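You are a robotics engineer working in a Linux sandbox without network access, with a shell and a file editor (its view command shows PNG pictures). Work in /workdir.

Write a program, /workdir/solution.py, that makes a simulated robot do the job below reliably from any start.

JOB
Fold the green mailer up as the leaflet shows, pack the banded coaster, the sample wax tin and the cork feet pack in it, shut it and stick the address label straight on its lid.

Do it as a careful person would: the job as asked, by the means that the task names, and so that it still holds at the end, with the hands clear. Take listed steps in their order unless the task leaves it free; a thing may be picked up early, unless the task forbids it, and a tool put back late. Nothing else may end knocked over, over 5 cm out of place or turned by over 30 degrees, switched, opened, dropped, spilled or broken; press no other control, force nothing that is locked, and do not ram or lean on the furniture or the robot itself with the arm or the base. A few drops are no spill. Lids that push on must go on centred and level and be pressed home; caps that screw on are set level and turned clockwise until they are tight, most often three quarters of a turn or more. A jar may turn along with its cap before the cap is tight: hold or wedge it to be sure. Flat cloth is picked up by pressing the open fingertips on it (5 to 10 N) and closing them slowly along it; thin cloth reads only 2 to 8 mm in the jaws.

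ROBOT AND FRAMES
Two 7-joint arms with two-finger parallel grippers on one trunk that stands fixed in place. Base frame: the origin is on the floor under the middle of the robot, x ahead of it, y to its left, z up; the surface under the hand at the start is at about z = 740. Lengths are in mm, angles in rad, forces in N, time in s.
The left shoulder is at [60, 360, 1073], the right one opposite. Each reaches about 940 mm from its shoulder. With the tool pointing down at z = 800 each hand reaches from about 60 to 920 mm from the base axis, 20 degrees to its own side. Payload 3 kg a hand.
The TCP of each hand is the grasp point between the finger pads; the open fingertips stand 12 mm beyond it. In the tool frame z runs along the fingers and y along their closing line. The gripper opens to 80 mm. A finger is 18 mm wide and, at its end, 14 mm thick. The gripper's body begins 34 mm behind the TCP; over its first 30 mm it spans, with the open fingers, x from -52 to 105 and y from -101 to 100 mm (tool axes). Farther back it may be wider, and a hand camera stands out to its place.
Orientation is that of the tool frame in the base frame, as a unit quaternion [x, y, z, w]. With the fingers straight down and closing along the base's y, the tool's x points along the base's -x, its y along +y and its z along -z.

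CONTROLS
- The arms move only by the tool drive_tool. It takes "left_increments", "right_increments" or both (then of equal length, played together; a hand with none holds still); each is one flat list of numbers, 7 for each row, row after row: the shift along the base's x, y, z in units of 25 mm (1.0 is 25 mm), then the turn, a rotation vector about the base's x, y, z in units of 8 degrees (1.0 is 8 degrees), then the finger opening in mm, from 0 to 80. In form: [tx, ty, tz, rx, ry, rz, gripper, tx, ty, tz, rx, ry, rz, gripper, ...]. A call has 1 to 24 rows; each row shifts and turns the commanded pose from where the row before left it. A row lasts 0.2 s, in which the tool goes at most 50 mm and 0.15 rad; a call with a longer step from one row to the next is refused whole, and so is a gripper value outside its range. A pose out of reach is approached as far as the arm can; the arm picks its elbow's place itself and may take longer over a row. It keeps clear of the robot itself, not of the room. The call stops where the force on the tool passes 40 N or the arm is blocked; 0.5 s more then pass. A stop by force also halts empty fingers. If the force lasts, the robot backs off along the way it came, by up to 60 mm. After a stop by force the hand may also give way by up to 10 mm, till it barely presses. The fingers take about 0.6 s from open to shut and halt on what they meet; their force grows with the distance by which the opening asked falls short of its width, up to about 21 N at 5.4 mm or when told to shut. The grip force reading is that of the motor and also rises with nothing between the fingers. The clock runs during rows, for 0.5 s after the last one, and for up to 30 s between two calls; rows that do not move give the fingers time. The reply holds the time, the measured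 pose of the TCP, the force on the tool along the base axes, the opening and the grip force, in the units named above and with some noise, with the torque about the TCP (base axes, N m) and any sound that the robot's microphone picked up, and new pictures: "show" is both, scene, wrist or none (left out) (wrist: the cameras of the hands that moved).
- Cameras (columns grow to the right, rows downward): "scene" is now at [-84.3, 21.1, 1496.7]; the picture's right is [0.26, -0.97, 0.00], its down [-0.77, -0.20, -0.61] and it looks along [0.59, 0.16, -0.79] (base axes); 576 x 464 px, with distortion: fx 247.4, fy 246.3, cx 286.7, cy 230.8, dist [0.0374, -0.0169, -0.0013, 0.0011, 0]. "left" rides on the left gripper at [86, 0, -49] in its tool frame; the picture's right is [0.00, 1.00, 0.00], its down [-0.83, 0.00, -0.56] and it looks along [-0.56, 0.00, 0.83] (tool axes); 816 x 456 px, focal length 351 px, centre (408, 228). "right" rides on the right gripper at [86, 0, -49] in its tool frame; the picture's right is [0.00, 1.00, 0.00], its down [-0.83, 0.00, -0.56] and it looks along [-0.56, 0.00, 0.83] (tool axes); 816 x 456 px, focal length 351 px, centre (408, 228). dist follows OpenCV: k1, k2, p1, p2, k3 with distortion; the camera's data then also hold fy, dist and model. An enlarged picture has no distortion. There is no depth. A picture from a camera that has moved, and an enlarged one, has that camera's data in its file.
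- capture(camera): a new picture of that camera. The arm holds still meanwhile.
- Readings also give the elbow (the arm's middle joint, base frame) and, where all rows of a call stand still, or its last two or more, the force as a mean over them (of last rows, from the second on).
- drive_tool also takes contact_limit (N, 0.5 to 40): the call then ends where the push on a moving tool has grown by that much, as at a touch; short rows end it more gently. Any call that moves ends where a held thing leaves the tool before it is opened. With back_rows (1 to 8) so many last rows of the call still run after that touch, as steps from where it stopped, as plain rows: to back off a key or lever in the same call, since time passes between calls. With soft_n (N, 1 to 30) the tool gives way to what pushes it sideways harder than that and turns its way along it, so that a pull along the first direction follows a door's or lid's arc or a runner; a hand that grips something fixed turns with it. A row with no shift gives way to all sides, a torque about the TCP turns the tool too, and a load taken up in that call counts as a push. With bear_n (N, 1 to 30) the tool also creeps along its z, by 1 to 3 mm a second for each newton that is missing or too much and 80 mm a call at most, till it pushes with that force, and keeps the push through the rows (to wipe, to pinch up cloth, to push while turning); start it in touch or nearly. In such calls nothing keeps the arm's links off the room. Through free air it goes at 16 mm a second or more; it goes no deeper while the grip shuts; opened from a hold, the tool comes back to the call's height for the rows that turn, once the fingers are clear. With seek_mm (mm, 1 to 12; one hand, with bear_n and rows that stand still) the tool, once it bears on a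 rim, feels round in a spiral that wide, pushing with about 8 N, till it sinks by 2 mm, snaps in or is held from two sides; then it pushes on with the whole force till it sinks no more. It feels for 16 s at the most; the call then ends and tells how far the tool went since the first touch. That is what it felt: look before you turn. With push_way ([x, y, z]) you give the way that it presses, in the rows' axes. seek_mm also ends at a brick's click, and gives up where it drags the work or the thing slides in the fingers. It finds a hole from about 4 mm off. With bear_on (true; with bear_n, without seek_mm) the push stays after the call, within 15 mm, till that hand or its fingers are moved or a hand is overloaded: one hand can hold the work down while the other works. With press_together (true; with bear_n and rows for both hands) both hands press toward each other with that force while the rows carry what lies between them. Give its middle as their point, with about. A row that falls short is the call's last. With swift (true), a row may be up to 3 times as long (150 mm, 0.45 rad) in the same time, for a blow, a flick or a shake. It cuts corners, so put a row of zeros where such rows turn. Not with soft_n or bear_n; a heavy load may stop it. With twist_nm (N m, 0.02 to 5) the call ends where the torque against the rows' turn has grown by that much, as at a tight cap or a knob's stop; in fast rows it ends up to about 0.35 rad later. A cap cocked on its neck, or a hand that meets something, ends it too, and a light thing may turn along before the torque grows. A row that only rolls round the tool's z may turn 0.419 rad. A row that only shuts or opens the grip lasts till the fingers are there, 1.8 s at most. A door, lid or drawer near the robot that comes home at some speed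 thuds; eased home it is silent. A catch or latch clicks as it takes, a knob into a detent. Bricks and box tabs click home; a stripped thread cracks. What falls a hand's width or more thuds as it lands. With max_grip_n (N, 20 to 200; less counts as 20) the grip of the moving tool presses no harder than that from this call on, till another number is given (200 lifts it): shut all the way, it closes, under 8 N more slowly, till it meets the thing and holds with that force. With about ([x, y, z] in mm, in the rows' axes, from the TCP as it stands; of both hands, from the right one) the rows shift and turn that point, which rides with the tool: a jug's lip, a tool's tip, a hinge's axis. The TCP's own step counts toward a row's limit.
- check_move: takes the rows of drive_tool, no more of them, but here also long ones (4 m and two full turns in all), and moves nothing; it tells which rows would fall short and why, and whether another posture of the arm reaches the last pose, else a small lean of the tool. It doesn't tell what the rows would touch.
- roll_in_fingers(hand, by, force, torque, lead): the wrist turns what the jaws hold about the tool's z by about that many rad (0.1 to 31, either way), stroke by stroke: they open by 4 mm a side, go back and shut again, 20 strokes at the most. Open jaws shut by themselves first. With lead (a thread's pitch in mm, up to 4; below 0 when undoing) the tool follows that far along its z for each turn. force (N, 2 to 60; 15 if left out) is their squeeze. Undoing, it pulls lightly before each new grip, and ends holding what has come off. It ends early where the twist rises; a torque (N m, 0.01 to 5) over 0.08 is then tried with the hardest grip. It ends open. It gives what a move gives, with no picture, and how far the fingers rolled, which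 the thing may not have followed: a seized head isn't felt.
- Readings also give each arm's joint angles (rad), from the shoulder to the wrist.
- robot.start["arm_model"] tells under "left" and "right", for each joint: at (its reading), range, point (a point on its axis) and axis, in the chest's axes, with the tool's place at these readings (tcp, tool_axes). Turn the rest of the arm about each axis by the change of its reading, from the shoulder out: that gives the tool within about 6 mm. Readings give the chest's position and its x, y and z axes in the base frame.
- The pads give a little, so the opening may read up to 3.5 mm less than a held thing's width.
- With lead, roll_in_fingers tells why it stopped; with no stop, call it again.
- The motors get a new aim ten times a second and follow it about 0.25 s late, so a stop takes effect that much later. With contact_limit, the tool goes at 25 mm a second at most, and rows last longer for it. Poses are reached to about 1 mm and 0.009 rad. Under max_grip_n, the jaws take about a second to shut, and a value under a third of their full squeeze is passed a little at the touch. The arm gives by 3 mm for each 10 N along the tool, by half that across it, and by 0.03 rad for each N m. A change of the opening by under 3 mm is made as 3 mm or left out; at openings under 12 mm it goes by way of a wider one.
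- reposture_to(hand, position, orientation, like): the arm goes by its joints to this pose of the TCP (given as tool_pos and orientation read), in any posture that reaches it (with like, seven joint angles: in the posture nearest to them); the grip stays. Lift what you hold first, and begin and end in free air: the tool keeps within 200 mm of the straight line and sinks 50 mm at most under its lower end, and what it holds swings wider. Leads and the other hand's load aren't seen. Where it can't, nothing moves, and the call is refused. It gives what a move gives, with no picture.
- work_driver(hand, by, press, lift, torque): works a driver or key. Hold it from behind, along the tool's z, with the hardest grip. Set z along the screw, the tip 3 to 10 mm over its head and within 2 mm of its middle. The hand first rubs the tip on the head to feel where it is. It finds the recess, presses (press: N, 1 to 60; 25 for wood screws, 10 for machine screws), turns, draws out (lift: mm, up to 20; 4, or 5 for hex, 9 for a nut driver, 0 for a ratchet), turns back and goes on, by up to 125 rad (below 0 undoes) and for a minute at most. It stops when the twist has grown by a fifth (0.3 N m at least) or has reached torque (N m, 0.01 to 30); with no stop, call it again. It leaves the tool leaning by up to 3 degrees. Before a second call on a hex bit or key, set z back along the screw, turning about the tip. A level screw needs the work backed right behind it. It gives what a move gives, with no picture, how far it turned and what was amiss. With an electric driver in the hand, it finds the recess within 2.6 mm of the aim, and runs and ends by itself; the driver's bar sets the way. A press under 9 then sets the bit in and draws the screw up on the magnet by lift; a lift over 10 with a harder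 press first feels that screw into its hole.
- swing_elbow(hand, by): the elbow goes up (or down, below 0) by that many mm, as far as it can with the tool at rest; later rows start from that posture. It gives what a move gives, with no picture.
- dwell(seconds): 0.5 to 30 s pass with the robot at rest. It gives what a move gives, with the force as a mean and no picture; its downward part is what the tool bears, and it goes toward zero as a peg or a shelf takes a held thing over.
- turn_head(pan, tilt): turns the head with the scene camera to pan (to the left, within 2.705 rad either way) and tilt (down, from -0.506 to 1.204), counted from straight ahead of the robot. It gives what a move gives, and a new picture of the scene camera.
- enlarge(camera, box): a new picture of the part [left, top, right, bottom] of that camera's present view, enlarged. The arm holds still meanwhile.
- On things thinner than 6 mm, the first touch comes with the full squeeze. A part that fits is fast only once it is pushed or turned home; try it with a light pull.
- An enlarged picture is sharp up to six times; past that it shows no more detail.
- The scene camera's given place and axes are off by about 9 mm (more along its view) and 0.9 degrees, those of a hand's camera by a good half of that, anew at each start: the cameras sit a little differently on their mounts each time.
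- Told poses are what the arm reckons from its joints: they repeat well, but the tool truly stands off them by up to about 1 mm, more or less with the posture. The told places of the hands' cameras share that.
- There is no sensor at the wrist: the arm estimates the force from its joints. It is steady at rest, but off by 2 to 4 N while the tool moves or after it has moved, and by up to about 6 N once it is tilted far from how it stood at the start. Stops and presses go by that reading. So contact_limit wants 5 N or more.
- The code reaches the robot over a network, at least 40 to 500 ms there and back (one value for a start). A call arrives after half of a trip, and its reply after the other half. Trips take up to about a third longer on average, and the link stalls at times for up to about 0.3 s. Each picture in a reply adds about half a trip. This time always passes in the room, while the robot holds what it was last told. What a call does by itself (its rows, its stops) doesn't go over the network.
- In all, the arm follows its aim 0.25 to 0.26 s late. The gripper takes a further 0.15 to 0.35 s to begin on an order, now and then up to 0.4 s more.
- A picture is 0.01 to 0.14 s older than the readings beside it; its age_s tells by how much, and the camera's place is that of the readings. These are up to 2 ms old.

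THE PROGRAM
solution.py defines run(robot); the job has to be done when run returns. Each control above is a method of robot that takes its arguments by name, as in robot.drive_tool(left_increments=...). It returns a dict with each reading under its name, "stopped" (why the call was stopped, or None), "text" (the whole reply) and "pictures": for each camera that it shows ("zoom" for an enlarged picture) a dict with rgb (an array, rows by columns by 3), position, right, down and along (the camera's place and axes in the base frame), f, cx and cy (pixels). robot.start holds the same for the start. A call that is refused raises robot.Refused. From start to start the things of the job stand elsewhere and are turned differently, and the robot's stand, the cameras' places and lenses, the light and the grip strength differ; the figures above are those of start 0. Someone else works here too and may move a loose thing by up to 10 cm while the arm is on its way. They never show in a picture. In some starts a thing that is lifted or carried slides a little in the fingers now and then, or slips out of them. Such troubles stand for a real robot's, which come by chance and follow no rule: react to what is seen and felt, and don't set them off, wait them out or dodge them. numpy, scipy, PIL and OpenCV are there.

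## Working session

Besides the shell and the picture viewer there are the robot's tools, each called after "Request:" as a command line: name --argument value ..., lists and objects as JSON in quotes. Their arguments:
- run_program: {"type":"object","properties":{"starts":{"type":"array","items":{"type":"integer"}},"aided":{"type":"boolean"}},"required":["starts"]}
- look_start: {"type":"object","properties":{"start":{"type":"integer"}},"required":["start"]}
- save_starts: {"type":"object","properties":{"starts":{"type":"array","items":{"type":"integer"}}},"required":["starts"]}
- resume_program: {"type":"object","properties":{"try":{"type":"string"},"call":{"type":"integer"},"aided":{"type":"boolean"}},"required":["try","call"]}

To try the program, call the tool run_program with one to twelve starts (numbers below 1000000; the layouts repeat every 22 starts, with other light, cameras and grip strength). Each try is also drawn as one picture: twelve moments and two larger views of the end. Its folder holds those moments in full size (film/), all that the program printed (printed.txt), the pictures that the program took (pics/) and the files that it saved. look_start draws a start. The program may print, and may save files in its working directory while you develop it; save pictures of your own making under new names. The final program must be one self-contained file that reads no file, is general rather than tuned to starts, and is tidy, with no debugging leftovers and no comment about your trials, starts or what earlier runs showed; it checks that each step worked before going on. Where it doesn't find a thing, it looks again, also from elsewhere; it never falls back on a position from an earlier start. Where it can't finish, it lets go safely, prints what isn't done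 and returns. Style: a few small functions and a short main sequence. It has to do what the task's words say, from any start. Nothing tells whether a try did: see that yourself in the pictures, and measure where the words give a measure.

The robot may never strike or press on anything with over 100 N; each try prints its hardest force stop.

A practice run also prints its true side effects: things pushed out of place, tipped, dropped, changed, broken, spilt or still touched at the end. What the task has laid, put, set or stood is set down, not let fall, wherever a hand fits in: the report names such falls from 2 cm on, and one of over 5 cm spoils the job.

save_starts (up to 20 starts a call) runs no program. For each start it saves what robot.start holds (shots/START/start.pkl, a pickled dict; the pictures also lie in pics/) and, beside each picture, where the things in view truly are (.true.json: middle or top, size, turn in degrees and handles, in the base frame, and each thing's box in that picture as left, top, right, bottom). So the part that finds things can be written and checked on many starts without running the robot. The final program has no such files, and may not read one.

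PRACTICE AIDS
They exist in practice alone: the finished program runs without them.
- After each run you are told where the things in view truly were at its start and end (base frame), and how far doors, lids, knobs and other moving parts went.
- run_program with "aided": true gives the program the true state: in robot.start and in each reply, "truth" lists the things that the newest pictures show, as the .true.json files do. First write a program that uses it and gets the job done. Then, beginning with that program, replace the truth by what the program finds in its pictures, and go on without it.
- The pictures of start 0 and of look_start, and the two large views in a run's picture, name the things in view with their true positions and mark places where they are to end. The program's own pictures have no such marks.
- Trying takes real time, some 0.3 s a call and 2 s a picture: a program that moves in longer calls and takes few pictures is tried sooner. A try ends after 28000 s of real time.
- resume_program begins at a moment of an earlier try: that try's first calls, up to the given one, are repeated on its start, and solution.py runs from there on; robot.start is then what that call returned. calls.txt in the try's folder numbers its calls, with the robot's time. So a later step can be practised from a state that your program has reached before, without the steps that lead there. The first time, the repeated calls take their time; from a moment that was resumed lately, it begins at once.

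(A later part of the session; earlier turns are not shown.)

```bash
cd /workdir/src; sed -n 1,420p c_steps.py
```

```text
# ---------------------------------------------------------------- front and back wall

BACK_CREASE = vec(0, 63.8, 1.45)
LID_CREASE = vec(0, 63.8, 69.35)


def edge_pose(box, tilt, push, dip=87, height=0.8, opening=70):
    """The near fingertip against the blank's front edge, with the base tilted about its back crease."""
    edge = BACK_CREASE - (194 - push) * along(tilt) + (45, 0, height)
    return box.tip(edge + opening / 2 * along(dip - 90), along(dip), OUT, opening)


def wall_pose(box, tilt, dip, height=0, opening=0, reach=50):
    """The grip on the front wall, with the base tilted about its back crease."""
    crease = BACK_CREASE - 127.6 * along(tilt) + (45, 0, height)
    return box.pose(crease - reach * along(dip), along(dip), OUT, opening)


def pin_pose(box, u, v, height=0):
    """The left hand's shut fingers on the blank, leaning out of the way."""
    return box.tip((u, v, 9 + height), rot(UP, 45) @ along(120), (1, -1, 0), 0)


def pin(rig, box, u, v):
    rig.go(LEFT, [pin_pose(box, u, v, 30)], 25)
    rig.go(LEFT, [pin_pose(box, u, v)], 10)
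    rig.press(LEFT, 27, STILL * 4, bear_on=True)


def unpin(rig, shift):
    rig.press(LEFT, 8, STILL * 3)
    position, _ = rig.aim[LEFT] = rig.pose(LEFT)
    rig.go(LEFT, [(position + (0, 0, 30), None, None), (position + shift, None, None)])


def feel_edge(rig, box, dip, height, give):
    """Push on till the edge springs the finger open by so much; gives how far that took."""
    for push in np.arange(1, 17, 1.2):
        rig.go(box.side, [edge_pose(box, 0, push, dip, height)], 3)
        if rig.width(box.side) > 70 + give:
            break
    return push


def lever_edge(rig, box):
    """Lever the front edge up by friction, so that it stays a little off the table."""
    side, start = RIGHT, edge_pose(box, 0, -7)
    rig.go(side, [raised(start, 20), raised(start, 5)], 15)
    rig.go(side, [start], 3)
    rig.press(side, 6, STILL * 3)
    rig.aim[side] = raised(start, -1)[:2]
    push = feel_edge(rig, box, 87, 0.8, 1.45)
    rig.go(side, [edge_pose(box, tilt, push + 1) for tilt in (1.5, 5, 11, 18, 26, 34)] + STILL * 2, 10)
    rig.go(side, [edge_pose(box, 30, push - 6), edge_pose(box, 28, -25)], 11)
    rig.aim[side] = rig.pose(side)


def scoop_edge(rig, box):
    """Lever the raised edge up again, slip the finger under it and grip; tells if that worked."""
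    side = box.side
    rig.go(side, [edge_pose(box, 0, -16, 72, 25)], 20)
    rig.go(side, [edge_pose(box, 0, -14, 72, 4)], 8)
    push = feel_edge(rig, box, 72, 4, 0.5)
    arc = (5, 0.5, 72), (12, 1.5, 70), (20, 3, 64), (28, 5, 58), (36, 8, 56), (42, 12, 56)
    rig.go(side, [edge_pose(box, tilt, push + more, dip, 4) for tilt, more, dip in arc], 8)
    rig.go(side, [edge_pose(box, 42, push + 12, 56, 4, 40), wall_pose(box, 47, 58, opening=40, reach=57)], 5)
    if not has_card(rig, side):
        rig.go(side, [fingers(70), edge_pose(box, 40, -25)], 20)
    return rig.holding[side]


def has_card(rig, side):
    rig.go(side, [fingers(0)], jolts=1)
    rig.holding[side] = 1.2 < rig.width(side) < 8
    return rig.holding[side]


def grip_card(rig, side):
    if not has_card(rig, side):
        raise Snag('the %s hand has missed the card' % HAND[side])


def shift_mailer(rig, eyes, side, needs):
    """Slide the mailer, which this hand holds, to the place that best meets the needs."""
    start, goal = eyes.box, best_place(eyes.table, eyes.box, eyes.angles, needs)
    position, tool = rig.aim[side]
    rig.go(side, [(origin + turn @ start.local(position), turn @ start.turn.T @ tool, None) for origin, turn in
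                  between((start.origin, start.turn), (goal.origin, goal.turn), 20, 0.05)] + STILL, 25)
    eyes.box = goal
    return goal


def lift_front(rig, box, tilt, dip):
    """Get a deep grip on the front wall while the left hand pins the blank down."""
    pin(rig, box, 0, 105)
    if dip > 35:
        way = [wall_pose(box, tilt, dip, opening=50, reach=reach) for reach in (130, 55)]
        rig.go(RIGHT, [(position, wall_pose(box, 0, max(60, dip))[1], 50) for position, _, _ in way], 20)
        grip_card(rig, RIGHT)
    else:
        tilt = 47
        for _ in range(5):
            lever_edge(rig, box)
            if scoop_edge(rig, box):
                break
        else:
            raise Snag('the front edge would not lift')
    rig.go(RIGHT, [wall_pose(box, share * tilt, 60, reach=57) for share in (0.64, 0.32, 0.04)], 11)
    rig.go(RIGHT, [fingers(16), wall_pose(box, 0, 60, opening=16)], 5)
    grip_card(rig, RIGHT)
    unpin(rig, (0, 0, 50))


def roll_over(rig, box):
    """Swing the base over the pinned back wall and back again."""
    pin(rig, box, -60, 200)
    rig.go(RIGHT, [wall_pose(box, *point) for point in ((15, 60), (30, 60), (45, 60), (60, 64), (75, 72), (90, 80))], 11)
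    rig.press(RIGHT, 12, [wall_pose(box, 102, 84), wall_pose(box, 104, 108)], 8, bear_on=True)
    unpin(rig, (0, 150, 150))
    rig.press(RIGHT, 10, [wall_pose(box, *point) for point in ((114, 109), (126, 110), (135, 111))], 6)
    rig.press(RIGHT, 10, STILL * 20)
    rig.aim[RIGHT] = rig.pose(RIGHT)
    back = (122, 108), (105, 100), (90, 85), (75, 78), (55, 80), (35, 85), (15, 90), (0, 90)
    rig.go(RIGHT, [wall_pose(box, tilt, dip, 4 if tilt > 20 else 11) for tilt, dip in back], 11)


def overbend_front(rig, box):
    rig.press(RIGHT, 6)
    rig.press(RIGHT, 6, [wall_pose(box, 0, 121, 4)] + STILL * 18, 8)
    rig.go(RIGHT, [wall_pose(box, 0, 100, 4), wall_pose(box, 0, 72, 4), fingers(56)] + STILL, 15)
    rig.aim[RIGHT] = rig.pose(RIGHT)
    rig.go(RIGHT, [wall_pose(box, 0, 72, opening=56, reach=150)], 15)


def raise_back(rig, eyes):
    box, tilt = eyes.box, eyes.seen['base', 0]
    rig.enter(LEFT, [pin_pose(box, 0, 105, 30), pin_pose(box, -60, 160)])
    rig.enter(RIGHT, [edge_pose(box, 0, -7, height=150), edge_pose(box, 0, -7, height=20), wall_pose(box, 0, 60),
                      wall_pose(box, 90, 90)])
    eyes.recheck()
    lift_front(rig, box, tilt, tilt + eyes.seen['front', 0])
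    eyes.angles.update({('base', 0): 0, ('front', 0): 60})
    roll_over(rig, shift_mailer(rig, eyes, RIGHT, ROLLING))
    rig.park(LEFT)


def raise_walls(rig, eyes):
    eyes.chart(('coaster', 'tin', 'cork'))
    if eyes.seen['back', 0] < 30:
        raise_back(rig, eyes)
    else:
        hold_front(rig, eyes, RIGHT, 65, 45)
        rig.go(RIGHT, [wall_pose(eyes.box, 0, 90, 11)], 11)
    eyes.angles.update({('front', 0): 90, ('back', 0): 62})
    overbend_front(rig, shift_mailer(rig, eyes, RIGHT, WALLING))
    rig.park(RIGHT)
    eyes.locate(front=62, back=62)
    eyes.demand(front=45, back=45)


# ---------------------------------------------------------------- side walls

WALL = dict(front_ear=90, back_ear=90, outer=90, top=90, inner=90)
HEEL = -104.7


def hold_pose(box, angle, opening=0, height=0, u=64):
    """The grip on the front wall, which stands at this angle."""
    return box.pose((u, -63.8, 1.45) - (50 + height) * along(angle), along(angle), OUT, opening)


def hold_front(rig, eyes, side, angle, u=64):
    way = [hold_pose(eyes.box.on(side), angle, 50, height, u) for height in (70, 0)]
    rig.enter(side, way)
    eyes.recheck()
    rig.go(side, way[1:], 20)
    grip_card(rig, side)


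def free_front(rig, box, angle, u=64):
    rig.go(box.side, [fingers(opening) for opening in (7, 12, 18, 26, 36)])
    rig.go(box.side, [hold_pose(box, angle, 36, 90, u)], 20)


def ear_pose(box, end, wall, angle, reach, outward, backward, turn, height=0):
    """The shut fingers behind an ear of the back (end 1) or front (end -1) wall."""
    up, inward = vec(0, end * cos(wall), sin(wall)), vec(0, -end * sin(wall), cos(wall))
    ear = vec(cos(angle), 0, 0) + inward * sin(angle)
    behind = vec(sin(angle), 0, 0) - inward * cos(angle)
    z = -unit(vec(np.tan(np.radians(outward)), np.tan(np.radians(backward)), 1))
    point = (99.8, end * 63.8, 1.45) + (39 - 3 * end) * up + reach * ear + (14.5 + end / 2) * behind
    return box.tip(point - height * z, z, (cos(turn), -sin(turn), 0), 0)


def crease_ear(rig, side, way, back):
    rig.go(side, way, 12)
    rig.wait(4)
    rig.go(side, back, 20)


def crease_ears(rig, box):
    """Overbend both ears of this side, so that they stay about square."""
    def front(angle, reach=45, height=0):
        return ear_pose(box, -1, 88, angle, reach, 20, 0, 30, height)

    def back(angle, reach=44, outward=20, backward=-10, turn=70, wall=72, height=0):
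        return ear_pose(box, 1, wall, angle, reach, outward, backward, turn, height)

    side, behind = box.side, back(-25, 52, 27, -15, 0, 66)
    fore = [front(-12, 38)] + [front(angle) for angle in (15, 40, 65, 90, 115, 135, 149)]
    around = [box.pose((195, 10, 130), lean(27), OUT, 0)]
    around += [(behind[0] + box.axes @ shift, *behind[1:]) for shift in ((42, 0, 50), (38, 0, 0), (20, 0, 0))]
    aft = [back(0, 52, 27, -15, 0), back(30, 52, 27, -15, 10), back(60, 50, 22, -12, 35), back(90, 48, 20, -10, 55),
           back(120, turn=60), back(145), back(160), back(174)]
    rig.enter(side, [front(-12, 38, 100)] + fore + around + aft)
    crease_ear(rig, side, fore, [front(120), front(90), front(65), front(65, height=70)])
    rig.go(side, around[:3])
    crease_ear(rig, side, around[3:] + aft, [back(150), back(130, 42), back(115, 42, height=25), back(100, height=80)])


def inner_pose(box, u, z, outward, opening):
    """The inner fingertip at (u, z); it keeps to the front of a flap that points at the leaflet."""
    shy = np.interp(u, (130, 210), (0, 27)) * np.interp(box.yaw, (-75, -65), (0, box.side == RIGHT))
    point = vec(u, -5 - shy, z) + (opening / 2 + 7) * lean(outward - 90)
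    return box.tip(point, lean(outward), FRONT, opening)


def flap_pose(box, angle, outward, under=14, into=1.5):
    """The shut fingers under the free edge of the side flap, which is raised by this angle."""
    flap = lean(-90 - angle)
    edge = (103.2, 0, 1.45) + 139 * flap + 1.45 * lean(-angle)
    point = edge + under * (lean(outward) if angle + outward < 90 else -flap) + (7 - into) * lean(outward - 90)
    return inner_pose(box, point[0], point[2], outward, 0)


def roll_poses_side(box):
    """The inner finger leads the inner wall over the ears and down."""
    arc = (25, 20, 40), (50, 20, 70), (75, 20, 70), (95, 15, 66), (115, 8, 58), (130, 0, 52)
    return [inner_pose(box, 100 - 48 * sin(angle) + 5 * cos(angle), 72 + 48 * cos(angle) + 5 * sin(angle), *hand)
            for angle, *hand in arc]


def straddle_pose(box, opening, z, outward=0):
    """The fingers on both faces of the double wall."""
    return box.tip((104.7 - max(opening, 9.5) / 2, 0, z), lean(outward), FRONT, opening)


def tip_up(rig, box, tilt, front, pivot=HEEL):
    """The hand that holds the front wall tips the box toward itself."""
    rig.go(-box.side, [hold_pose(box.tipped(tilt * k / 3, pivot).on(-box.side), front) for k in (1, 2, 3)], 10)
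    return box.tipped(tilt, pivot)


def lift_flap(rig, box, tilt, front):
    """Tip the box, get under the flat side flap and raise it while the box is set down again."""
    side, tipped = box.side, tip_up(rig, box, tilt, front)
    stages = list(zip(tilt * vec(1, 1, 0.75, 0.4, 0, 0, 0, 0), (0, 12, 28, 46, 65, 76, 84, 91)))
    poses = [flap_pose(box.tipped(now, HEEL), angle, now + (15 if angle else 12), 16, 3) for now, angle in stages]
    beside = [flap_pose(tipped, 0, tilt + 8, -70, -10), flap_pose(tipped, 0, tilt + 8, 24, -12)]
    rig.enter(side, beside + poses + roll_poses_side(box))
    rig.go(side, beside[1:], 20)
    for (now, _), pose in zip(stages, poses):
        rig.together({side: [pose], -side: [hold_pose(box.tipped(now, HEEL).on(-side), front)]}, 8)


def push_flap(rig, box, angle):
    """Push the side flap upright from the angle at which it rests."""
    side, rest = box.side, min(50, angle - 2)
    beside = [flap_pose(box, rest, 8, -60, -16), flap_pose(box, rest, 8, 14, -14)]
    way = [flap_pose(box, angle, min(15, angle / 4.5)) for angle in (rest, rest / 2 + 30, 60, 70, 77, 84, 90)]
    rig.enter(side, beside + way + roll_poses_side(box), TABLE + 180)
    rig.go(side, beside[1:], 20)
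    rig.go(side, way, 10)


def roll_wall(rig, box):
    side, rig.clicks = box.side, 0
    rig.go(side, roll_poses_side(box), 10)
    rig.go(side, [straddle_pose(box, opening, max(29, opening - 4)) for opening in range(48, 19, -4)], 5)


def lock_wall(rig, box):
    """Pinch the double wall, rock it till its tabs find their slots, and press it home."""
    side = box.side
    rig.go(side, [straddle_pose(box, 14, 29, -3), straddle_pose(box, 7.5, 29, 2), straddle_pose(box, 7.5, 29, 8)],
           5, turn=0.04)
    for _ in range(6):
        rig.go(side, [straddle_pose(box, 7.5, 29, outward) for outward in (-6, 8, 0)], turn=0.06, jolts=2)
        rig.press(side, 29, STILL * 14)
        rig.press(side, 29, [fingers(14)] + STILL * 10)
        position, tool = rig.aim[side] = rig.pose(side)
        rig.go(side, [(position + (0, 0, 9), None, None)])
        if rig.clicks >= 2:
            return
    raise Snag('the tabs did not click home')


def leave_wall(rig, box):
    rig.go(box.side, [fingers(26)] + STILL + [box.tip((99, 0, 110), DOWN, FRONT, 26)], 15)
    rig.park(box.side)


def ear_grip_pose(box, wall, opening=0, away=0):
    """The grip on the back ear, with the back wall at this angle."""
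    point = (99.8, 63.8, 1.45) - 46 * along(180 - wall) - 44 * along(90 - wall)
    return box.pose(point - away * along(165 - wall), along(165 - wall), FRONT, opening)


def span_pose(box, shift=0, height=0, tilt=16, opening=80):
    """One fingertip on the top edge of the back ear, the other against the front wall."""
    skew = rot(UP, -10)
    point = (103, 20 + shift, 58.5 + height) - (opening / 2 + 14) * skew @ along(-tilt)
    return box.tip(point, skew @ along(90 - tilt), skew @ OUT, opening)


def stand_walls(rig, eyes, side):
    """Bring front and back wall upright by their ears, and leave the other hand holding them so."""
    box = eyes.box.on(side)
    way = [ear_grip_pose(box, wall) for wall in (62, 72, 82, 91)]
    rig.enter(side, [ear_grip_pose(box, 62, 30, 70)] + way)
    eyes.recheck()
    rig.go(side, [ear_grip_pose(box, 62, 30)], 15)
    grip_card(rig, side)
    rig.press(side, 6, way[1:], 8)
    rig.press(side, 22, bear_on=True)
    rig.enter(-side, [span_pose(box.on(-side), -30, 70), span_pose(box.on(-side))])
    other = eyes.locate(-side, back=90, outer=8).on(-side)
    rig.go(-side, [span_pose(other, -30, 22)], 10)
    rig.go(-side, [span_pose(other, -12, 20), span_pose(other, -2, 12), span_pose(other, 0, 3)], 6)
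    rig.press(-side, 22)
    rig.press(-side, 22, [span_pose(other, 0, 3, 0, 76)] + STILL * 4, 2, bear_on=True)
    rig.go(side, [fingers(22)] + STILL + [ear_grip_pose(box, 91, 22, 50), box.tip((170, -20, 170), lean(8), FRONT, 0)], 20)


def leave_front(rig, box):
    """The hand that holds the front wall sets the box down and lets go; both hands leave."""
    holder = box.on(-box.side)
    rig.go(holder.side, [hold_pose(holder, 88), hold_pose(holder, 78)], 10)
    free_front(rig, holder, 78)
    rig.park(box.side)
    rig.park(holder.side)


def fold_ears(rig, eyes, side, pivot):
    hold_front(rig, eyes, -side, 78)
    box = eyes.locate(front=78).on(side)
    crease_ears(rig, tip_up(rig, box, 22, 88, pivot))
    rig.rise(side)
    leave_front(rig, box)
    eyes.locate(side, front=65, front_ear=87, back_ear=87)
    eyes.demand(side, front_ear=65, back_ear=65)


def crease_flap(rig, eyes, side):
    if eyes.seen['outer', side] < 28:
        hold_front(rig, eyes, -side, 78)
        box = eyes.locate(front=78).on(side)
        lift_flap(rig, box, 22, 88)
        rig.wait(3)
        rig.go(side, [inner_pose(box, u, z, 15, 0) for u, z in ((135, 120), (180, 105), (215, 160))], 20)
        leave_front(rig, box)
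    eyes.locate(side, front=65, outer=42)
    eyes.demand(side, outer=28)


def first_wall(rig, eyes, side):
    stand_walls(rig, eyes, side)
    box = eyes.locate(front=88, back=88).on(side)
    eyes.demand(front=76, back=76)
    push_flap(rig, box, eyes.seen['outer', side])
    rig.press(-side, 10, bear_on=True)
    box = eyes.locate(side, outer=88).on(side)
    eyes.demand(side, outer=75)
    roll_wall(rig, box)
    rig.aim[-side] = rig.pose(-side)
    rig.go(-side, [span_pose(box.on(-side), -6, 15), span_pose(box.on(-side), -20, 70)], 8)
    lock_wall(rig, box)
    leave_wall(rig, box)
    rig.park(-side)


def second_wall(rig, eyes, side):
    rest = eyes.seen['outer', side]
    hold_front(rig, eyes, -side, 87)
    box = eyes.locate().on(side)
    if rest < 28:
        lift_flap(rig, box, 26, 87)
    else:
        push_flap(rig, box, rest)
    box = eyes.locate(side, outer=90).on(side)
    eyes.demand(side, outer=75)
    roll_wall(rig, box)
    free_front(rig, box.on(-side), 87)
    lock_wall(rig, box)
    rig.park(-side)
    eyes.box = Frame.flat(*box.origin[:2], -90)
    rig.go(side, [straddle_pose(box, 8, 31)] + STILL + [straddle_pose(eyes.box.on(side), 8, 31)], 8)
    leave_wall(rig, eyes.box.on(side))


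def close_side(rig, eyes, side, roll):
    if eyes.seen['inner', side] < 24:
        roll(rig, eyes, side)
    eyes.locate(side, front=88, back=89, **WALL)
    eyes.demand(side, outer=80, inner=70)


# ---------------------------------------------------------------- packing

# How high above its foot a thing is gripped, and for each turn of the jaws its width and their opening.
GRIPS = {'coaster': (91, [(0, 12, 48)]),
         'tin': (17, [(turn, 44, 62) for turn in range(-60, 91, 30)]),
         'cork': (17, [(0, 36, 56), (90, 70, 80)])}
Grip = namedtuple('Grip', 'height turn width opening pitch tool')


def grip_poses(place, grip):
    """A pose from which the hand's camera sees the thing, and the pose that takes it."""
    tool = place.turn @ rot(UP, grip.turn) @ grip.tool
    return [(place.origin + (grip.height + 70) * tool[:, 2] / tool[2, 2], tool, grip.opening),
```

```bash
cd /workdir/src; sed -n 420,780p c_steps.py
```

```text
    return [(place.origin + (grip.height + 70) * tool[:, 2] / tool[2, 2], tool, grip.opening),
            (place.at((0, 0, grip.height + 20 * abs(tool[2, 1]))), tool, grip.opening)]


def best_grip(rig, eyes, name, place, view):
    """The grip that has room around it and suits the left arm."""
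    (height, turns), options = GRIPS[name], []
    tilts = (0, 0), (12, 0), (24, 0), (0, 7), (12, 7), (12, 12), (22, 12)
    for (turn, width, opening), (pitch, roll), camera in product(turns, tilts, (-1, 1)):
        turned = place.moved((0, 0, 0), turn)
        aside = np.sign(turned.local(rig.arms[LEFT].points[1])[0])
        tool = rot(FRONT, -aside * roll) @ axes(DOWN, vec(0, camera, 0)) @ rot(FRONT, pitch)
        grip = Grip(height, turn, width, opening, pitch, tool)
        look, take = grip_poses(place, grip)
        cost = 0.2 * pitch + 0.6 * roll + width / 4 + (take[1][0, 0] > 0) - 20 * view.bareness(turned, width)
        options.append((cost + max(eyes.crowding(look), eyes.crowding(take)), grip))
    least, best = np.inf, None
    for cost, grip in sorted(options, key=lambda option: option[0]):
        if cost + 7 > least:
            break
        look, take = grip_poses(place, grip)
        cost += rig.cost(LEFT, [raised(look, 80), look, take])
        if cost < least:
            least, best = cost, grip
    if not best or eyes.crowding(grip_poses(place, best)[1]) > 22:
        raise Snag('the %s is out of reach' % name)
    return best


def pick(rig, eyes, name):
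    """Take a thing with the left hand; gives the grip."""
    place, view = eyes.find(name)
    grip = best_grip(rig, eyes, name, place, view)
    rig.enter(LEFT, grip_poses(place, grip))
    pose = grip_poses(eyes.refine(name, place), grip)[1]
    rig.go(LEFT, [raised(pose, 50), raised(pose, 30)], 20)
    rig.go(LEFT, [pose], 5, contact_limit=12)
    rig.go(LEFT, [fingers(0)])
    if not grip.width - 5 < rig.width(LEFT) < grip.width + 3:
        raise Snag('the %s is not in the fingers' % name)
    rig.holding[LEFT], rig.source = True, raised(pose, 0, 0)
    rig.lifted.add(name)
    rig.go(LEFT, [raised(pose, 25, 0)], 10)
    rig.go(LEFT, [raised(pose, 180, 0)], 25)
    return grip


def over_mailer(rig, eyes, poses, height):
    """Bring what the left hand holds to the first of poses(box), wherever the mailer is by then."""
    for _ in range(3):
        rig.enter(LEFT, poses(eyes.box), height)
        if eyes.stayed():
            break
    return eyes.box


def set_down(rig, pose):
    """Lower the load to the pose, or till it touches."""
    if rig.width(LEFT) < 6:
        raise Snag('the load has slipped out of the fingers')
    rig.go(LEFT, [raised(pose, 20)], 10, contact_limit=12)
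    rig.feel(LEFT, [pose])


def put_coaster(rig, eyes, grip):
    """Stand it on the floor, leaning, and let it down on one finger."""
    foot = vec(47, 5, 2.9)

    def held(box, angle, height=0):
        point = foot + 87 * lean(90 + angle) + 6 * lean(180 + angle) + (0, 0, height)
        position, tool, _ = box.pose(point, lean(angle - 90), FRONT)
        return position, tool @ rot(FRONT, grip.pitch), 0

    def propped(box):
        stages = (42, 18, 16), (36, 10, 16), (30, 4, 16), (24, 0, 15), (18, 0, 7)
        return [box.tip(foot + 95 * lean(90 + angle) + depth * lean(-outward) + 40 * lean(-90 - outward),
                        lean(-outward), FRONT, 80) for angle, outward, depth in stages]

    box = over_mailer(rig, eyes, lambda box: [held(box, 80, 150), held(box, 66)] + propped(box), CLEAR + 60)
    lower = propped(box)
    away = lower[-1][0] - 10 * box.axes[:, 0], *lower[-1][1:]
    rig.go(LEFT, [held(box, 74, 85)], 15)
    set_down(rig, held(box, 66))
    rig.go(LEFT, [fingers(opening) for opening in (18, 26, 34, 42, 50, 58, 66, 74, 80)])
    rig.go(LEFT, lower + [away], 3)
    rig.go(LEFT, [raised(away, 150)], 20)


def put_flat(rig, eyes, grip):
    """The tin goes on the coaster, the cork feet beside it or, if held by their ends, in front of the tin."""
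    point, outward, pitch = {44: ((25, 8, 15), -6, 7), 36: ((-58, 0, 7), 12, 0), 70: ((25, -35, 19), -6, 3)}[grip.width]
    opening = min(80, grip.width + 10)

    def held(box, height, opening=0):
        z, gap = lean(outward), 2 + grip.width / 2 * sin(abs(outward)) + 25 * sin(abs(grip.pitch - pitch))
        position, tool, _ = box.pose(point + vec(0, 0, height + gap) - 17 * z, z, FRONT)
        return position, tool @ rot(FRONT, pitch), opening

    box = over_mailer(rig, eyes, lambda box: [held(box, 130), held(box, 0)], CLEAR + 25)
    rig.go(LEFT, [held(box, 70)], 20)
    set_down(rig, held(box, 0))
    rig.go(LEFT, [fingers(opening)] + STILL + [held(box, 150, opening)], 20)


def is_packed(rig, eyes, name):
    """Look into the mailer, from a second place if need be."""
    poses = [eyes.box.pose(point, DOWN, FRONT, 80) for point in ((0, 0, 190), (-30, 0, 150))]
    if np.linalg.norm(rig.pose(LEFT)[0] - poses[0][0]) > 150:
        rig.enter(LEFT, poses)
    for pose in poses:
        rig.go(LEFT, [pose] + STILL)
        eyes.locate()
        packed = eyes.lies_inside('lying coaster' if name == 'coaster' else name)
        if packed:
            break
    rig.park(LEFT)
    return packed


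def pack(rig, eyes, name, put):
    if name not in rig.lifted or not is_packed(rig, eyes, name):
        put(rig, eyes, pick(rig, eyes, name))
        if not is_packed(rig, eyes, name):
            raise Snag('the %s is not in the mailer' % name)


# ---------------------------------------------------------------- the lid

def wing_pose(box, angle, reach, opening, away=0):
    """From the side: the front fingertip behind the lid's wing, which is folded by this angle."""
    point = vec(92.2 + reach * cos(angle) + 1.5 * sin(angle) + 4.5, 63.8 - reach * sin(angle) + 1.5 * cos(angle), 125)
    point[1] += opening / 2 + 14 * np.clip((105 - angle) / 30, 0, 1)
    return box.tip(point - away * lean(60), lean(60), (1, 0, -1), opening)


def crease_wing(rig, box):
    """Sweep the wing round against the lid and pinch it there, so that it stays square."""
    sweep = [wing_pose(box, *point) for point in
             ((-27, 46, 20), (0, 40, 20), (25, 40, 20), (50, 40, 40), (75, 38, 60), (100, 36, 70), (120, 34, 70))]
    pinch = [wing_pose(box, angle, -21 / cos(angle), 3 - 21 * sin(angle) / cos(angle)) for angle in (130, 140, 150)]
    rig.enter(box.side, sweep)
    rig.go(box.side, sweep[1:], 10)
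    rig.go(box.side, pinch[:2] + [raised(pinch[2], 0, 12)] + STILL * 3, 6)
    rig.wait(4)
    rig.go(box.side, [sweep[-1], wing_pose(box, 90, 36, 70), wing_pose(box, 90, 36, 70, 60)], 15)


def tuck_pose(box, lid, tuck, opening=0, away=0):
    """The grip on the tuck flap; lid is the lid's angle over the shut box."""
    point = LID_CREASE + (58, 0, 0) - 124.4 * along(lid) - (35 + away) * along(lid - tuck)
    return box.pose(point, along(lid - tuck), OUT, opening)


def crease_tuck(rig, box):
    bend = [tuck_pose(box, 90 + 2.5 * k, 17.5 * k) for k in range(1, 7)]
    rig.enter(box.side, [tuck_pose(box, 90, 0, 40, 100), tuck_pose(box, 90, 0, 40)] + bend)
    rig.go(box.side, [tuck_pose(box, 90, 0, 40)], 20)
    grip_card(rig, box.side)
    rig.go(box.side, bend, 12)
    rig.wait(2)
    rig.go(box.side, [tuck_pose(box, 98, 75), tuck_pose(box, 90, 55), fingers(50)] + STILL
           + [tuck_pose(box, 90, 55, 50, 90)], 20)


def vee_pose(box, lid, tuck, dip, depth, slack=0):
    """The crease between lid and tuck flap wedged this deep between the fingertips."""
    rear, fore = dip - lid, lid - tuck + 180 - dip
    back, front = (depth * sin(rear) + 1.45) / cos(rear) + slack, (depth * sin(fore) + 1.45) / cos(fore)
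    point = LID_CREASE - 124.4 * along(lid) + depth * along(dip) + (back - front) / 2 * along(dip - 90)
    return box.tip(point, along(dip), OUT, min(80, back + front))


def swing_lid(rig, eyes, start):
    """Fold the tuck flap under and keep it so while the lid swings down from this angle."""
    box = eyes.box

    def over(shift, height, dip):
        point = LID_CREASE - (124.4 + height) * along(start) + shift * along(start - 90) + 37 * along(dip - 90)
        return box.tip(point, along(dip), OUT, 60)

    near = [over(-40, 55, start), over(-42, 20, start), over(-45, 0, start + 8)]
    swing = [vee_pose(box, start, 104, start + 20, 20, 6), vee_pose(box, start - 2, 114, start + 23, 27)]
    swing += [vee_pose(box, lid, 123, lid + 25, 31) for lid in np.linspace(start - 4, 21, 8)]
    rig.enter(RIGHT, near + swing)
    eyes.recheck()
    rig.go(RIGHT, near, 12)
    rig.go(RIGHT, swing, 8)
    rig.go(RIGHT, [push_pose(box, 21, 62, swing[-1][2]), push_pose(box, 19, 76, 50), push_pose(box, 17)], 5)


def push_pose(box, lid, dip=90, opening=60):
    """The rear fingertip on the lid."""
    point = LID_CREASE - 90 * along(lid) + 1.5 * along(lid - 90) - opening / 2 * along(dip - 90)
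    return box.tip(point, along(dip), OUT, opening)


def shut(rig, eyes):
    if eyes.seen['lid', 0] < 60:
        swing_lid(rig, eyes, min(90, 90 - eyes.seen['lid', 0]))
    else:
        rig.enter(RIGHT, [push_pose(eyes.box, 30), push_pose(eyes.box, 0)])
    rig.go(RIGHT, [push_pose(eyes.box, 1)], 4)
    rig.press(RIGHT, 12)
    gap = rig.pose(RIGHT)[0][2] - push_pose(eyes.box, 0)[0][2]
    rig.go(RIGHT, [push_pose(eyes.box, 30)], 6)
    rig.park(RIGHT)
    eyes.locate(lid=91, tuck=89)
    eyes.demand(lid=86, tuck=80)
    if gap > 0:
        raise Snag('the lid does not go home')


def crease_lid(rig, eyes, side, tuck):
    """Crease this side's wing, and the tuck flap too if asked, while the other hand holds the box."""
    if not tuck:
        eyes.chart()
    u = 52 if tuck else 75
    hold_front(rig, eyes, -side, 90, u)
    if not tuck:
        eyes.locate()
        shift_mailer(rig, eyes, -side, CREASING)
    box = eyes.locate().on(side)
    crease_wing(rig, box)
    if tuck:
        crease_tuck(rig, box)
    rig.park(side)
    if tuck:
        box = shift_mailer(rig, eyes, -side, SHUTTING)
    rig.go(-side, [fingers(36)] + STILL)
    rig.go(-side, [box.on(-side).tip((u, v, z), DOWN, OUT) for v, z in ((-64, 73), (-124, 78))], 20)
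    rig.park(-side)
    eyes.locate(side, wing=91, tuck=56 * tuck)
    eyes.demand(side, wing=84, tuck=35 if tuck else -20)


# ---------------------------------------------------------------- the label

def pinch_pose(frame, point, dip, opening, away=0):
    """From the left front, with the jaws closing on the faces of a sheet that dips along v."""
    skew = rot(along(dip - 90), -30)
    return frame.tip(point - away * skew @ along(dip), skew @ along(dip), skew @ OUT, opening)


def take_label(rig, eyes):
    """Pinch the end that stands out of the feeder and peel it off."""
    place, _ = eyes.find('label')

    def pinch(opening, away=0, height=0):
        return pinch_pose(place, vec(0, -45 + min(8, height / 6), 80 + height), 38, opening, away)

    rig.enter(LEFT, [pinch(36, 40), pinch(36)])
    rig.go(LEFT, [pinch(36)], 10)
    rig.go(LEFT, [fingers(0)] + STILL)
    rig.go(LEFT, [pinch(0, 0, 15), pinch(0, 0, 50)], 6)
    rig.go(LEFT, [pinch(0, 0, 150)], 15)


def label_pose(box, slope, height=0, opening=0, back=0):
    """The label's far end at the back of the lid, and its near end in the fingers."""
    chord = 102 - max(0, 46 - slope) ** 2 / 400
    return pinch_pose(box, (0, 57 - back, 69 + height) - chord * along(slope), 52, opening)


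def lay_label(rig, box):
    """Touch the far end down, lay the rest toward the front and let go while the other hand holds it."""
    rig.go(LEFT, [label_pose(box, 59, 10)], 20)
    rig.go(LEFT, [label_pose(box, slope) for slope in (59, 54, 46, 36, 26, 18, 13)], 5)
    rig.enter(RIGHT, [box.tip((15, 40, 79), (-0.6, -0.3, -1), OUT, 0)])
    rig.press(RIGHT, 6, bear_on=True)
    rig.go(LEFT, [label_pose(box, 13, 0, 6), label_pose(box, 13, 5, 16)] + STILL + [label_pose(box, 13, 5, 16, 35)], 3)
    rig.park(LEFT)
    rig.park(RIGHT)


def stick_label(rig, eyes):
    if not eyes.label_on_lid():
        take_label(rig, eyes)
        lay_label(rig, over_mailer(rig, eyes, lambda box: [label_pose(box, 59, 50), label_pose(box, 12)], CLEAR))
    if not eyes.label_on_lid():
        raise Snag('the label is not on the lid')


def smooth_label(rig, eyes):
    def dab(v, height):
        return eyes.box.tip((0, v, 68 + height), DOWN, FRONT, 24)

    rig.enter(RIGHT, [dab(48, 10), dab(-48, 10)])
    for v in np.linspace(48, -48, 6):
        rig.go(RIGHT, [dab(v, 10), dab(v, 6)], 10)
        rig.press(RIGHT, 8)
        rig.aim[RIGHT] = rig.pose(RIGHT)
        rig.go(RIGHT, [dab(v, 14)], 10)
    rig.park(RIGHT)
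    offset = eyes.label_on_lid()
    if not offset or abs(offset[1]) > 12 or abs(offset[2]) > 8:
        raise Snag('the label does not lie straight on the lid')


STEPS = [
    ('find the blank', survey),
    ('raise the front and the back wall', raise_walls),
    ('fold the left ears in', fold_ears, LEFT, -172),
    ('fold the right ears in', fold_ears, RIGHT, HEEL),
    ('crease the right flap', crease_flap, RIGHT),
    ('roll the right wall over', close_side, RIGHT, first_wall),
    ('roll the left wall over', close_side, LEFT, second_wall),
    ('pack the coaster', pack, 'coaster', put_coaster),
    ('pack the tin', pack, 'tin', put_flat),
    ('pack the cork feet', pack, 'cork', put_flat),
    ('fold the left wing in', crease_lid, LEFT, False),
    ('fold the right wing and the tuck flap in', crease_lid, RIGHT, True),
    ('shut the lid', shut),
    ('stick the label on', stick_label),
    ('press the label down', smooth_label)]


def let_go(rig):
    """Put back what is carried, open both hands, draw them back along the fingers and park them."""
    if rig.source and rig.holding[LEFT] and rig.width(LEFT) > 6:
        rig.enter(LEFT, [raised(rig.source, 40)])
        rig.feel(LEFT, [rig.source])
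    rig.source = None
    for side in HAND:
        position, tool = rig.aim[side] = rig.pose(side)
        if position[2] < CLEAR - 50:
            opening = min(80, rig.width(side) + 14)
            rig.go(side, [fingers(opening)] + STILL + [(position - 60 * tool[:, 2], None, None)], 15)
            rig.rise(side)
    for side in HAND:
        rig.park(side)


def attempt(rig, eyes, step, details):
    """Do a step; if it goes wrong, let go, look again and begin it anew."""
    for again in range(4):
        try:
            if again:
                let_go(rig)
                if step is not survey:
                    eyes.locate()
            step(rig, eyes, *details)
            return True
        except (Snag, rig.robot.Refused) as snag:
            print('Trouble:', snag)
    return False


def run(robot):
    rig = Rig(robot)
    eyes = Eyes(rig)
    for number, (_, step, *details) in enumerate(STEPS):
        if not attempt(rig, eyes, step, details):
            with suppress(Snag, robot.Refused):
                let_go(rig)
            print('Not done:', '; '.join(task for task, *_ in STEPS[number:]))
            return
```

```bash
cd /workdir/src; cat b_model.py
```

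```text
# ---------------------------------------------------------------- shapes

# Each panel of the blank with its parent and its outline, which begins and ends on its crease.
SPINE = {
    'base': (None, [(-103.2, 63.8), (-103.2, -63.8)]),
    'front': ('base', [(-100.5, -63.8), (-100.5, -130.2), (-10.5, -130.2), (-6, -121.5)]),
    'back': (None, [(100.5, 63.8), (100.5, 131.7)]),
    'lid': ('back', [(92.3, 131.7), (92.3, 256.1)]),
    'tuck': ('lid', [(87.5, 256.1), (87.5, 298), (80, 312), (66, 317.5)])}
EAR = [(99.8, 67.5), (157, 67.5), (159.8, 70.5), (159.8, 113), (135, 126), (99.8, 128.5)]
FLAPS = {
    'front_ear': ('front', [(u, -v) for u, v in EAR[::-1]]),
    'back_ear': ('back', EAR),
    'outer': ('base', [(103.2, -65.5), (170.2, -65.5), (170.2, 65.5), (103.2, 65.5)]),
    'top': ('outer', [(170.2, -61.5), (177.2, -61.5), (177.2, 61.5), (170.2, 61.5)]),
    'inner': ('top', [(177.2, -61.5), (242.3, -58.5), (243.2, -40), (242, 0), (243.2, 40), (242.3, 58.5),
                      (177.2, 61.5)]),
    'wing': ('lid', [(92.2, 134), (105, 137), (120, 146), (135, 163), (150, 188), (150, 229), (92.2, 250)])}


def mirrored(outline):
    return [(-u, v) for u, v in outline[::-1]]


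def part(name, side):
    return name, side * (name in FLAPS)


PANELS = {(name, 0): ((parent, 0), half + mirrored(half)) for name, (parent, half) in SPINE.items()}
PANELS.update({(name, side): (part(parent, side), outline if side == RIGHT else mirrored(outline))
               for side in HAND for name, (parent, outline) in FLAPS.items()})


def mailer_faces(box, angles):
    """Both faces of each panel, counterclockwise as seen from outside the card."""
    moves, faces = {}, []
    for key, (parent, outline) in PANELS.items():
        points = np.c_[outline, [1.45] * len(outline)]
        turn, shift = moves.get(parent, (box.turn, box.origin))
        spin = rot(points[0] - points[-1], angles.get(key, 0))
        turn, shift = moves[key] = turn @ spin, shift + turn @ (points[0] - spin @ points[0])
        points = points @ turn.T + shift
        faces += [points + 1.45 * turn[:, 2], points[::-1] - 1.45 * turn[:, 2]]
    return faces


def mailer_outline(box, angles, count):
    """So many points on each edge of the card."""
    return np.vstack([np.linspace(face, np.roll(face, 1, 0), count, False).reshape(-1, 3)
                      for face in mailer_faces(box, angles)[::2]])


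def block(width, depth, half_height, lift=0):
    corners = vec((1, -1, 0), (1, 1, 0), (-1, 1, 0), (-1, -1, 0)) * (width / 2, depth / 2, 0) + (0, 0, lift)
    low, high = corners - (0, 0, half_height), corners + (0, 0, half_height)
    return [high] + [vec(low[k - 1], low[k], high[k], high[k - 1]) for k in range(4)]


def disc(radius):
    return [radius * vec(*[(cos(angle), sin(angle), 0) for angle in range(0, 360, 15)])]


# Points on the gripper's body, its camera and the wrist, in the tool's axes.
HULL = vec(*[(x, y, z) for x, z in ((-24, -35), (24, -35), (-32, -100), (32, -100)) for y in range(-100, 101, 25)],
           (-53, 0, -47), (70, 0, -49), (110, 0, -49), (110, 0, -88), (-55, 0, -200), (55, 0, -200))

Look = namedtuple('Look', 'image layers height size blur swing least')
LOOKS = {
    'coaster': Look('dark', [(1, block(60, 80, 8)), (0, block(12, 95, 41.5, 49.5))], 8, 62, 15, 45, 0.55),
    'lying coaster': Look('plain', [(1, block(95, 95, 6))], 6, 62, 20, 45, 0.5),
    'tin': Look('gleam', [(0.6, disc(22.3)), (-0.5, disc(19.5))], 16, 30, 4.5, 0, 0.42),
    'cork': Look('red', [(1, block(36, 70, 8))], 8, 50, 20, 90, 0.55),
    'label': Look('white', [(1, block(76, 114, 0))], 75, 78, 20, 45, 0.7)}


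# ---------------------------------------------------------------- room on the table

CELL = 4
GRID = np.dstack([*np.mgrid[100:1000:CELL, -700:700:CELL], np.full((225, 350), TABLE)])

# The x of the table's front and back edge, and how far each spot is from anything and from anything tall.
Table = namedtuple('Table', 'front back room headroom')

# What a piece of work asks of the mailer's place: the margin from its middle to the table's edge, points (u, v)
# with nothing and with nothing tall on them, and how near to a side's shoulder and how far points (0, v) may be.
Needs = namedtuple('Needs', 'margin bare low reaches')
ROLLING = Needs(50, [(243, 90), (243, 115), (205, 140), (165, 170)], [(0, 0)],
                [(RIGHT, -194, 450, 900), (RIGHT, 245, 0, 770), (LEFT, 270, 0, 800), (LEFT, 0, 420, 900)])
WALLING = Needs(100, [(255, 0), (270, 65), (230, 100), (190, 135)], [(0, 0)],
                [(LEFT, 0, 520, 630), (RIGHT, 0, 520, 630)])
CREASING = Needs(85, list(product((185, 230, 278), (40, 85, 125))), [(170, 168), (260, 168), (330, 78), (410, 58)],
                 [(LEFT, 0, 460, 630), (RIGHT, 0, 520, 680)])
SHUTTING = Needs(100, [(150, 100), (120, 150)], [(175, 65)], [(LEFT, 0, 560, 650), (RIGHT, 0, 530, 630)])


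def tidied(shares, holes, specks):
    """A mask of the cells, without holes and specks of these sizes."""
    mask = cv2.morphologyEx(np.uint8(shares > 0.5), cv2.MORPH_CLOSE, np.ones(holes))
    return cv2.morphologyEx(mask, cv2.MORPH_OPEN, np.ones(specks))


def clearance(free):
    """How far each spot is from the nearest one that is not free; below zero within those."""
    return CELL * (cv2.distanceTransform(free, cv2.DIST_L2, 5) - cv2.distanceTransform(1 - free, cv2.DIST_L2, 5))


def best_place(table, box, angles, needs):
    """A place about square to the robot that meets the needs, with room for the card on the way there."""
    def spots(points, share=1):
        x, y, yaw = (start + share * (options - start)).T
        u, v = points[:, :1], points[:, 1:2]
        return np.dstack([x + u * cos(yaw) - v * sin(yaw), y + u * sin(yaw) + v * cos(yaw)])

    def lack(gap, points, share=1, room=table.room):
        return np.maximum(0, gap - View.sample(room, (spots(points, share) - GRID[0, 0, :2])[..., ::-1] / CELL).min(0))

    card = mailer_outline(Frame(np.zeros(3), np.eye(3)), angles, 4)
    card, start = card[card[:, 2] < 90], np.r_[box.origin[:2], box.yaw]
    options = np.mgrid[0:221:10, -140:141:10, -102:-65:3].reshape(3, -1).T + (table.front + needs.margin, start[1], 0)
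    cost = (lack(40, card) / 22) ** 2 + (lack(15, vec(*needs.bare)) / 10) ** 2
    cost += (lack(20, vec(*needs.low), room=table.headroom) / 7) ** 2
    cost += sum((lack(12, card, share) / 2.5) ** 2 for share in (0.25, 0.5, 0.75, 1))
    cost += ((options[:, 2] + 90) / 7) ** 2 + (np.linalg.norm((options - start)[:, :2], axis=1) / 150) ** 2
    for side, v, least, most in needs.reaches:
        reach = np.linalg.norm(spots(vec((0, v)))[0] - (60, -360 * side), axis=1)
        cost += (np.maximum(0, least - reach) / 22) ** 2 + (np.maximum(0, reach - most) / 12) ** 2
    return Frame.flat(*options[cost.argmin()])


# ---------------------------------------------------------------- pictures

WOOD = vec(156, 126, 88)


class View:
    """A picture; errors holds each camera's shift (mm) and turn (degrees) off its told place."""

    def __init__(self, picture, camera, errors):
        self.camera, self.errors, self.focus = camera, errors, picture['f']
        self.position, self.middle = vec(*picture['position']), vec(picture['cx'], picture['cy'])
        self.axes = np.column_stack([picture['right'], picture['down'], picture['along']])
        rgb = cv2.GaussianBlur(picture['rgb'].astype(np.float32), (0, 0), 0.8) + 6
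        red, green, blue = rgb.transpose(2, 0, 1)
        table = (red > 1.05 * green) & (red < 1.55 * green) & (red > 1.4 * blue) & (red > 80)
        if table.mean() > 0.05:
            red, green, blue = (rgb * WOOD / np.median(rgb[table], axis=0)).transpose(2, 0, 1)
        tint, warmth = np.log(green / red), np.log(red / blue)
        self.level = green - red
        self.gleam = np.log(blue / WOOD[2])
        self.green = (tint > 0.2) & (green > blue + 2)
        self.plain = tint < 0.1
        self.wood = (abs(tint + 0.25) < 0.17) & (warmth > 0.36)
        self.red = (tint < -0.62) & (red > 70)
        self.dark = (warmth < 0.3) & (red < 92) & ~self.green
        self.white = (blue > 125) & ~self.green

    def local(self, points):
        error = self.errors[self.camera]
        turn = self.axes @ Rotation.from_rotvec(error[3:], degrees=True).as_matrix()
        return (points - self.position - self.axes @ error[:3]) @ turn

    def flatten(self, local):
        return self.middle + self.focus * local[..., :2] / np.maximum(local[..., 2:], 5)

    def project(self, points):
        return self.flatten(self.local(points))

    def shows(self, face):
        corners = self.local(face)
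        return corners[:, 2].min() > 15 and np.cross(corners, np.roll(corners, -1, 0)).sum(0) @ corners[0] < 0

    def silhouette(self, faces):
        mask = np.zeros(self.level.shape, np.uint8)
        for face in filter(self.shows, faces):
            cv2.fillPoly(mask, [np.int32(self.project(face) * 8)], 1, shift=3)
        return mask

    def misfit(self, faces):
        """How far (mm2) the card reaches out of the faces, and the table into them."""
        scale, mask = self.focus / self.local(faces[0][0])[2], self.silhouette(faces)
        margin, area = np.ones((2 * int(3 * scale) + 1,) * 2), 0
        for colour, own in ((self.green, mask), (self.wood, 1 - mask)):
            patches = cv2.morphologyEx(np.uint8(colour), cv2.MORPH_OPEN, margin)
            pieces = cv2.connectedComponents(patches)[1]
            area += (np.isin(pieces, np.unique(pieces[own & patches > 0])) & (cv2.dilate(own, margin) == 0)).sum()
        return area / scale ** 2

    @staticmethod
    def sample(image, pixels):
        return cv2.remap(image.astype(np.float32), pixels.astype(np.float32), None, cv2.INTER_LINEAR)

    def bareness(self, place, width):
        """The share of bare table on both sides of a thing of this width."""
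        spots = np.dstack(np.meshgrid(np.outer((-1, 1), width / 2 + vec(16, 24, 32)), (-18, 0, 18), 16))
        return self.sample(self.wood, self.project(place.at(spots))).mean()

    def edges(self, faces, reach):
        """Where green meets wood near the outline of the faces.

        Gives the points of the outline as blends of the corners, and for each its pixel and normal.
        """
        corners, blends, first = np.vstack(faces), [], 0
        for face in faces:
            for k in range(len(face) * self.shows(face)):
                count = int(np.linalg.norm(face[k] - face[k - 1]) / 6)
                blends += [(first + (k - 1) % len(face), first + k, (n + 0.5) / count) for n in range(count)]
            first += len(face)
        start, end, share = np.array(blends + [(0, 1, 0)]).T
        blends = np.zeros((len(share), len(corners)))
        blends[range(len(share)), start.astype(int)], blends[range(len(share)), end.astype(int)] = 1 - share, share
        local, flat = self.local(blends @ corners), self.project(corners)
        pixels, scale = self.flatten(local), self.focus / np.maximum(local[:, 2:], 15)
        normals = (flat[end.astype(int)] - flat[start.astype(int)])[:, ::-1] * (-1, 1)
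        normals /= np.linalg.norm(normals, axis=1, keepdims=True) + 1e-6
        steps = np.arange(-reach - 4, reach + 4.1, 0.5)
        lines = pixels[:, None] + (normals * scale)[:, None] * steps[:, None]
        covered = self.sample(self.silhouette(faces), lines)
        level, green, wood = (self.sample(image, lines) for image in (self.level, self.green, self.wood))
        drop = (level[:, :-4] - level[:, 4:])[:, 6:-6]
        best = (drop * green[:, 2:-14] * wood[:, 14:-2] / (1 + (steps[8:-8] / reach) ** 2)).argmax(1) + 8
        rows = np.arange(len(best))[:, None]
        near = best[:, None] + np.arange(-6, 7)
        profile = level[rows, near]
        inside = np.clip((profile - profile[:, -1:]) / np.maximum(profile[:, :1] - profile[:, -1:], 1), 0, 1)
        offset = steps[best] + 0.5 * (inside.sum(1) - 6.5)
        good = (green[rows, near[:, :1]] * wood[rows, near[:, -1:]] > 0.5).all(1) \
            & (covered[:, (steps > 3) & (steps < 5)].max(1) < 0.5) & (covered[:, steps == -3][:, 0] > 0.5)
        return blends[good], (pixels + normals * scale * offset[:, None])[good], (normals / scale)[good]


def fit_mailer(views, box, angles, loose=(), calibrate=False):
    """The place and the crease angles, and the cameras' errors if asked, that put the outline on the edges."""
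    errors = views[0].errors
    guess = np.r_[box.origin[:2], box.yaw, [angles[key] for key in PANELS]]
    spread = np.r_[10, 10, 3, [0.01 if calibrate else 2 if key in loose else 0.8 if angles[key] else 0.4 for key in PANELS]]
    if calibrate:
        guess = np.r_[guess, np.zeros(18)]
        spread = np.r_[spread, 3, 3, 6, 0.3, 0.3, 0.3, [1.5, 1.5, 4, 0.15, 0.15, 0.15] * 2]

    def faces(numbers):
        if calibrate:
            errors.update(zip(('scene', 'left', 'right'), numbers[-18:].reshape(3, 6)))
        return mailer_faces(Frame.flat(*numbers[:3]), dict(zip(PANELS, numbers[3:])))

    def misses(numbers):
        corners = np.vstack(faces(numbers))
        return np.concatenate([((view.project(blends @ corners) - pixels) * normals).sum(1)
                               for view, (blends, pixels, normals) in zip(views, edges)])

    numbers = guess.copy()
    for reach in (14, 10, 6, 4, 3, 2):
        edges = [view.edges(faces(numbers), reach) for view in views]
        miss = misses(numbers)
        rates = np.column_stack([(misses(numbers + step) - miss) / 0.01 for step in 0.01 * np.diag(spread)])
        change = np.zeros(len(numbers))
        for _ in range(6):
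            weights = 1 / (1 + ((miss + rates @ change) / (0.25 * reach)) ** 2)
            normal = (rates.T * weights) @ rates + np.eye(len(numbers))
            change = -np.linalg.solve(normal, (rates.T * weights) @ miss + (numbers - guess) / spread)
        numbers = numbers + change * spread
    faces(numbers)
    return Frame.flat(*numbers[:3]), dict(zip(PANELS, numbers[3:]))


def search(view, image, layers, place, turns, reach, size, step, blur):
    """The place near a given one where a thing's drawing matches the image best, both cast on its plane.

    The drawing is made of layers: (shade, faces in the thing's frame).
    """
    def contrast(picture):
        return picture - cv2.GaussianBlur(picture, (0, 0), blur / step)

    inner, outer = int(size / step), int((size + reach) / step)
    grid = np.dstack([*np.mgrid[-outer:outer + 1, -outer:outer + 1] * step, np.zeros((2 * outer + 1,) * 2)])
    plan, eye = contrast(view.sample(image, view.project(place.at(grid)))), place.local(view.position)
    plan[::2] += 0.02  # a faint grain keeps blank parts from matching by chance
    found = []
    for turn in turns:
        drawing = np.zeros((6 * inner + 3,) * 2, np.float32)
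        for shade, faces in layers:
            for face in faces:
                rays = face @ rot(UP, turn).T - eye
                cast = eye - rays * eye[2] / np.minimum(rays[:, 2:], -20)
                cv2.fillPoly(drawing, [np.int32(np.round(3 * (cast[:, 1::-1] / step + inner) + 1))], shade)
        pattern = contrast(cv2.resize(drawing, (2 * inner + 1,) * 2, interpolation=cv2.INTER_AREA))
        _, score, _, (column, row) = cv2.minMaxLoc(cv2.matchTemplate(plan, pattern, cv2.TM_CCOEFF_NORMED))
        found.append((score, turn, grid[row + inner, column + inner]))
    score, turn, shift = max(found, key=lambda item: item[0])
    return place.moved(shift, turn), score


def spot(view, look, place, reach):
    """Where near this place a loose thing stands in a picture, and how well it matches (up to 1)."""
    place, swing = place.moved((0, 0, look.height)), look.swing

    def match(guess, reach, step, notch):
        turns = notch * np.arange(-(swing // notch), swing // notch + 1)
        return search(view, getattr(view, look.image), look.layers, guess, turns, reach, look.size, step, look.blur)

    tall = look.layers[-1][1][0][0, 2]
    count = int(reach * tall / np.linalg.norm(view.position - place.origin) / 10) + 1
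    tiles = (np.arange(count) * 2 + 1) * reach / count - reach
    place, score = max((match(place.moved((u, v, 0)), reach / count + 3, 1.5, 9) for u in tiles for v in tiles),
                       key=lambda item: item[1])
    for step, notch in ((1.5, 4), (1, 1.5), (0.7, 0.5)):
        swing = min(swing, 4 * notch)
        place, score = match(place, 10 * step, step, notch)
    return place.moved((0, 0, -look.height)), score
```

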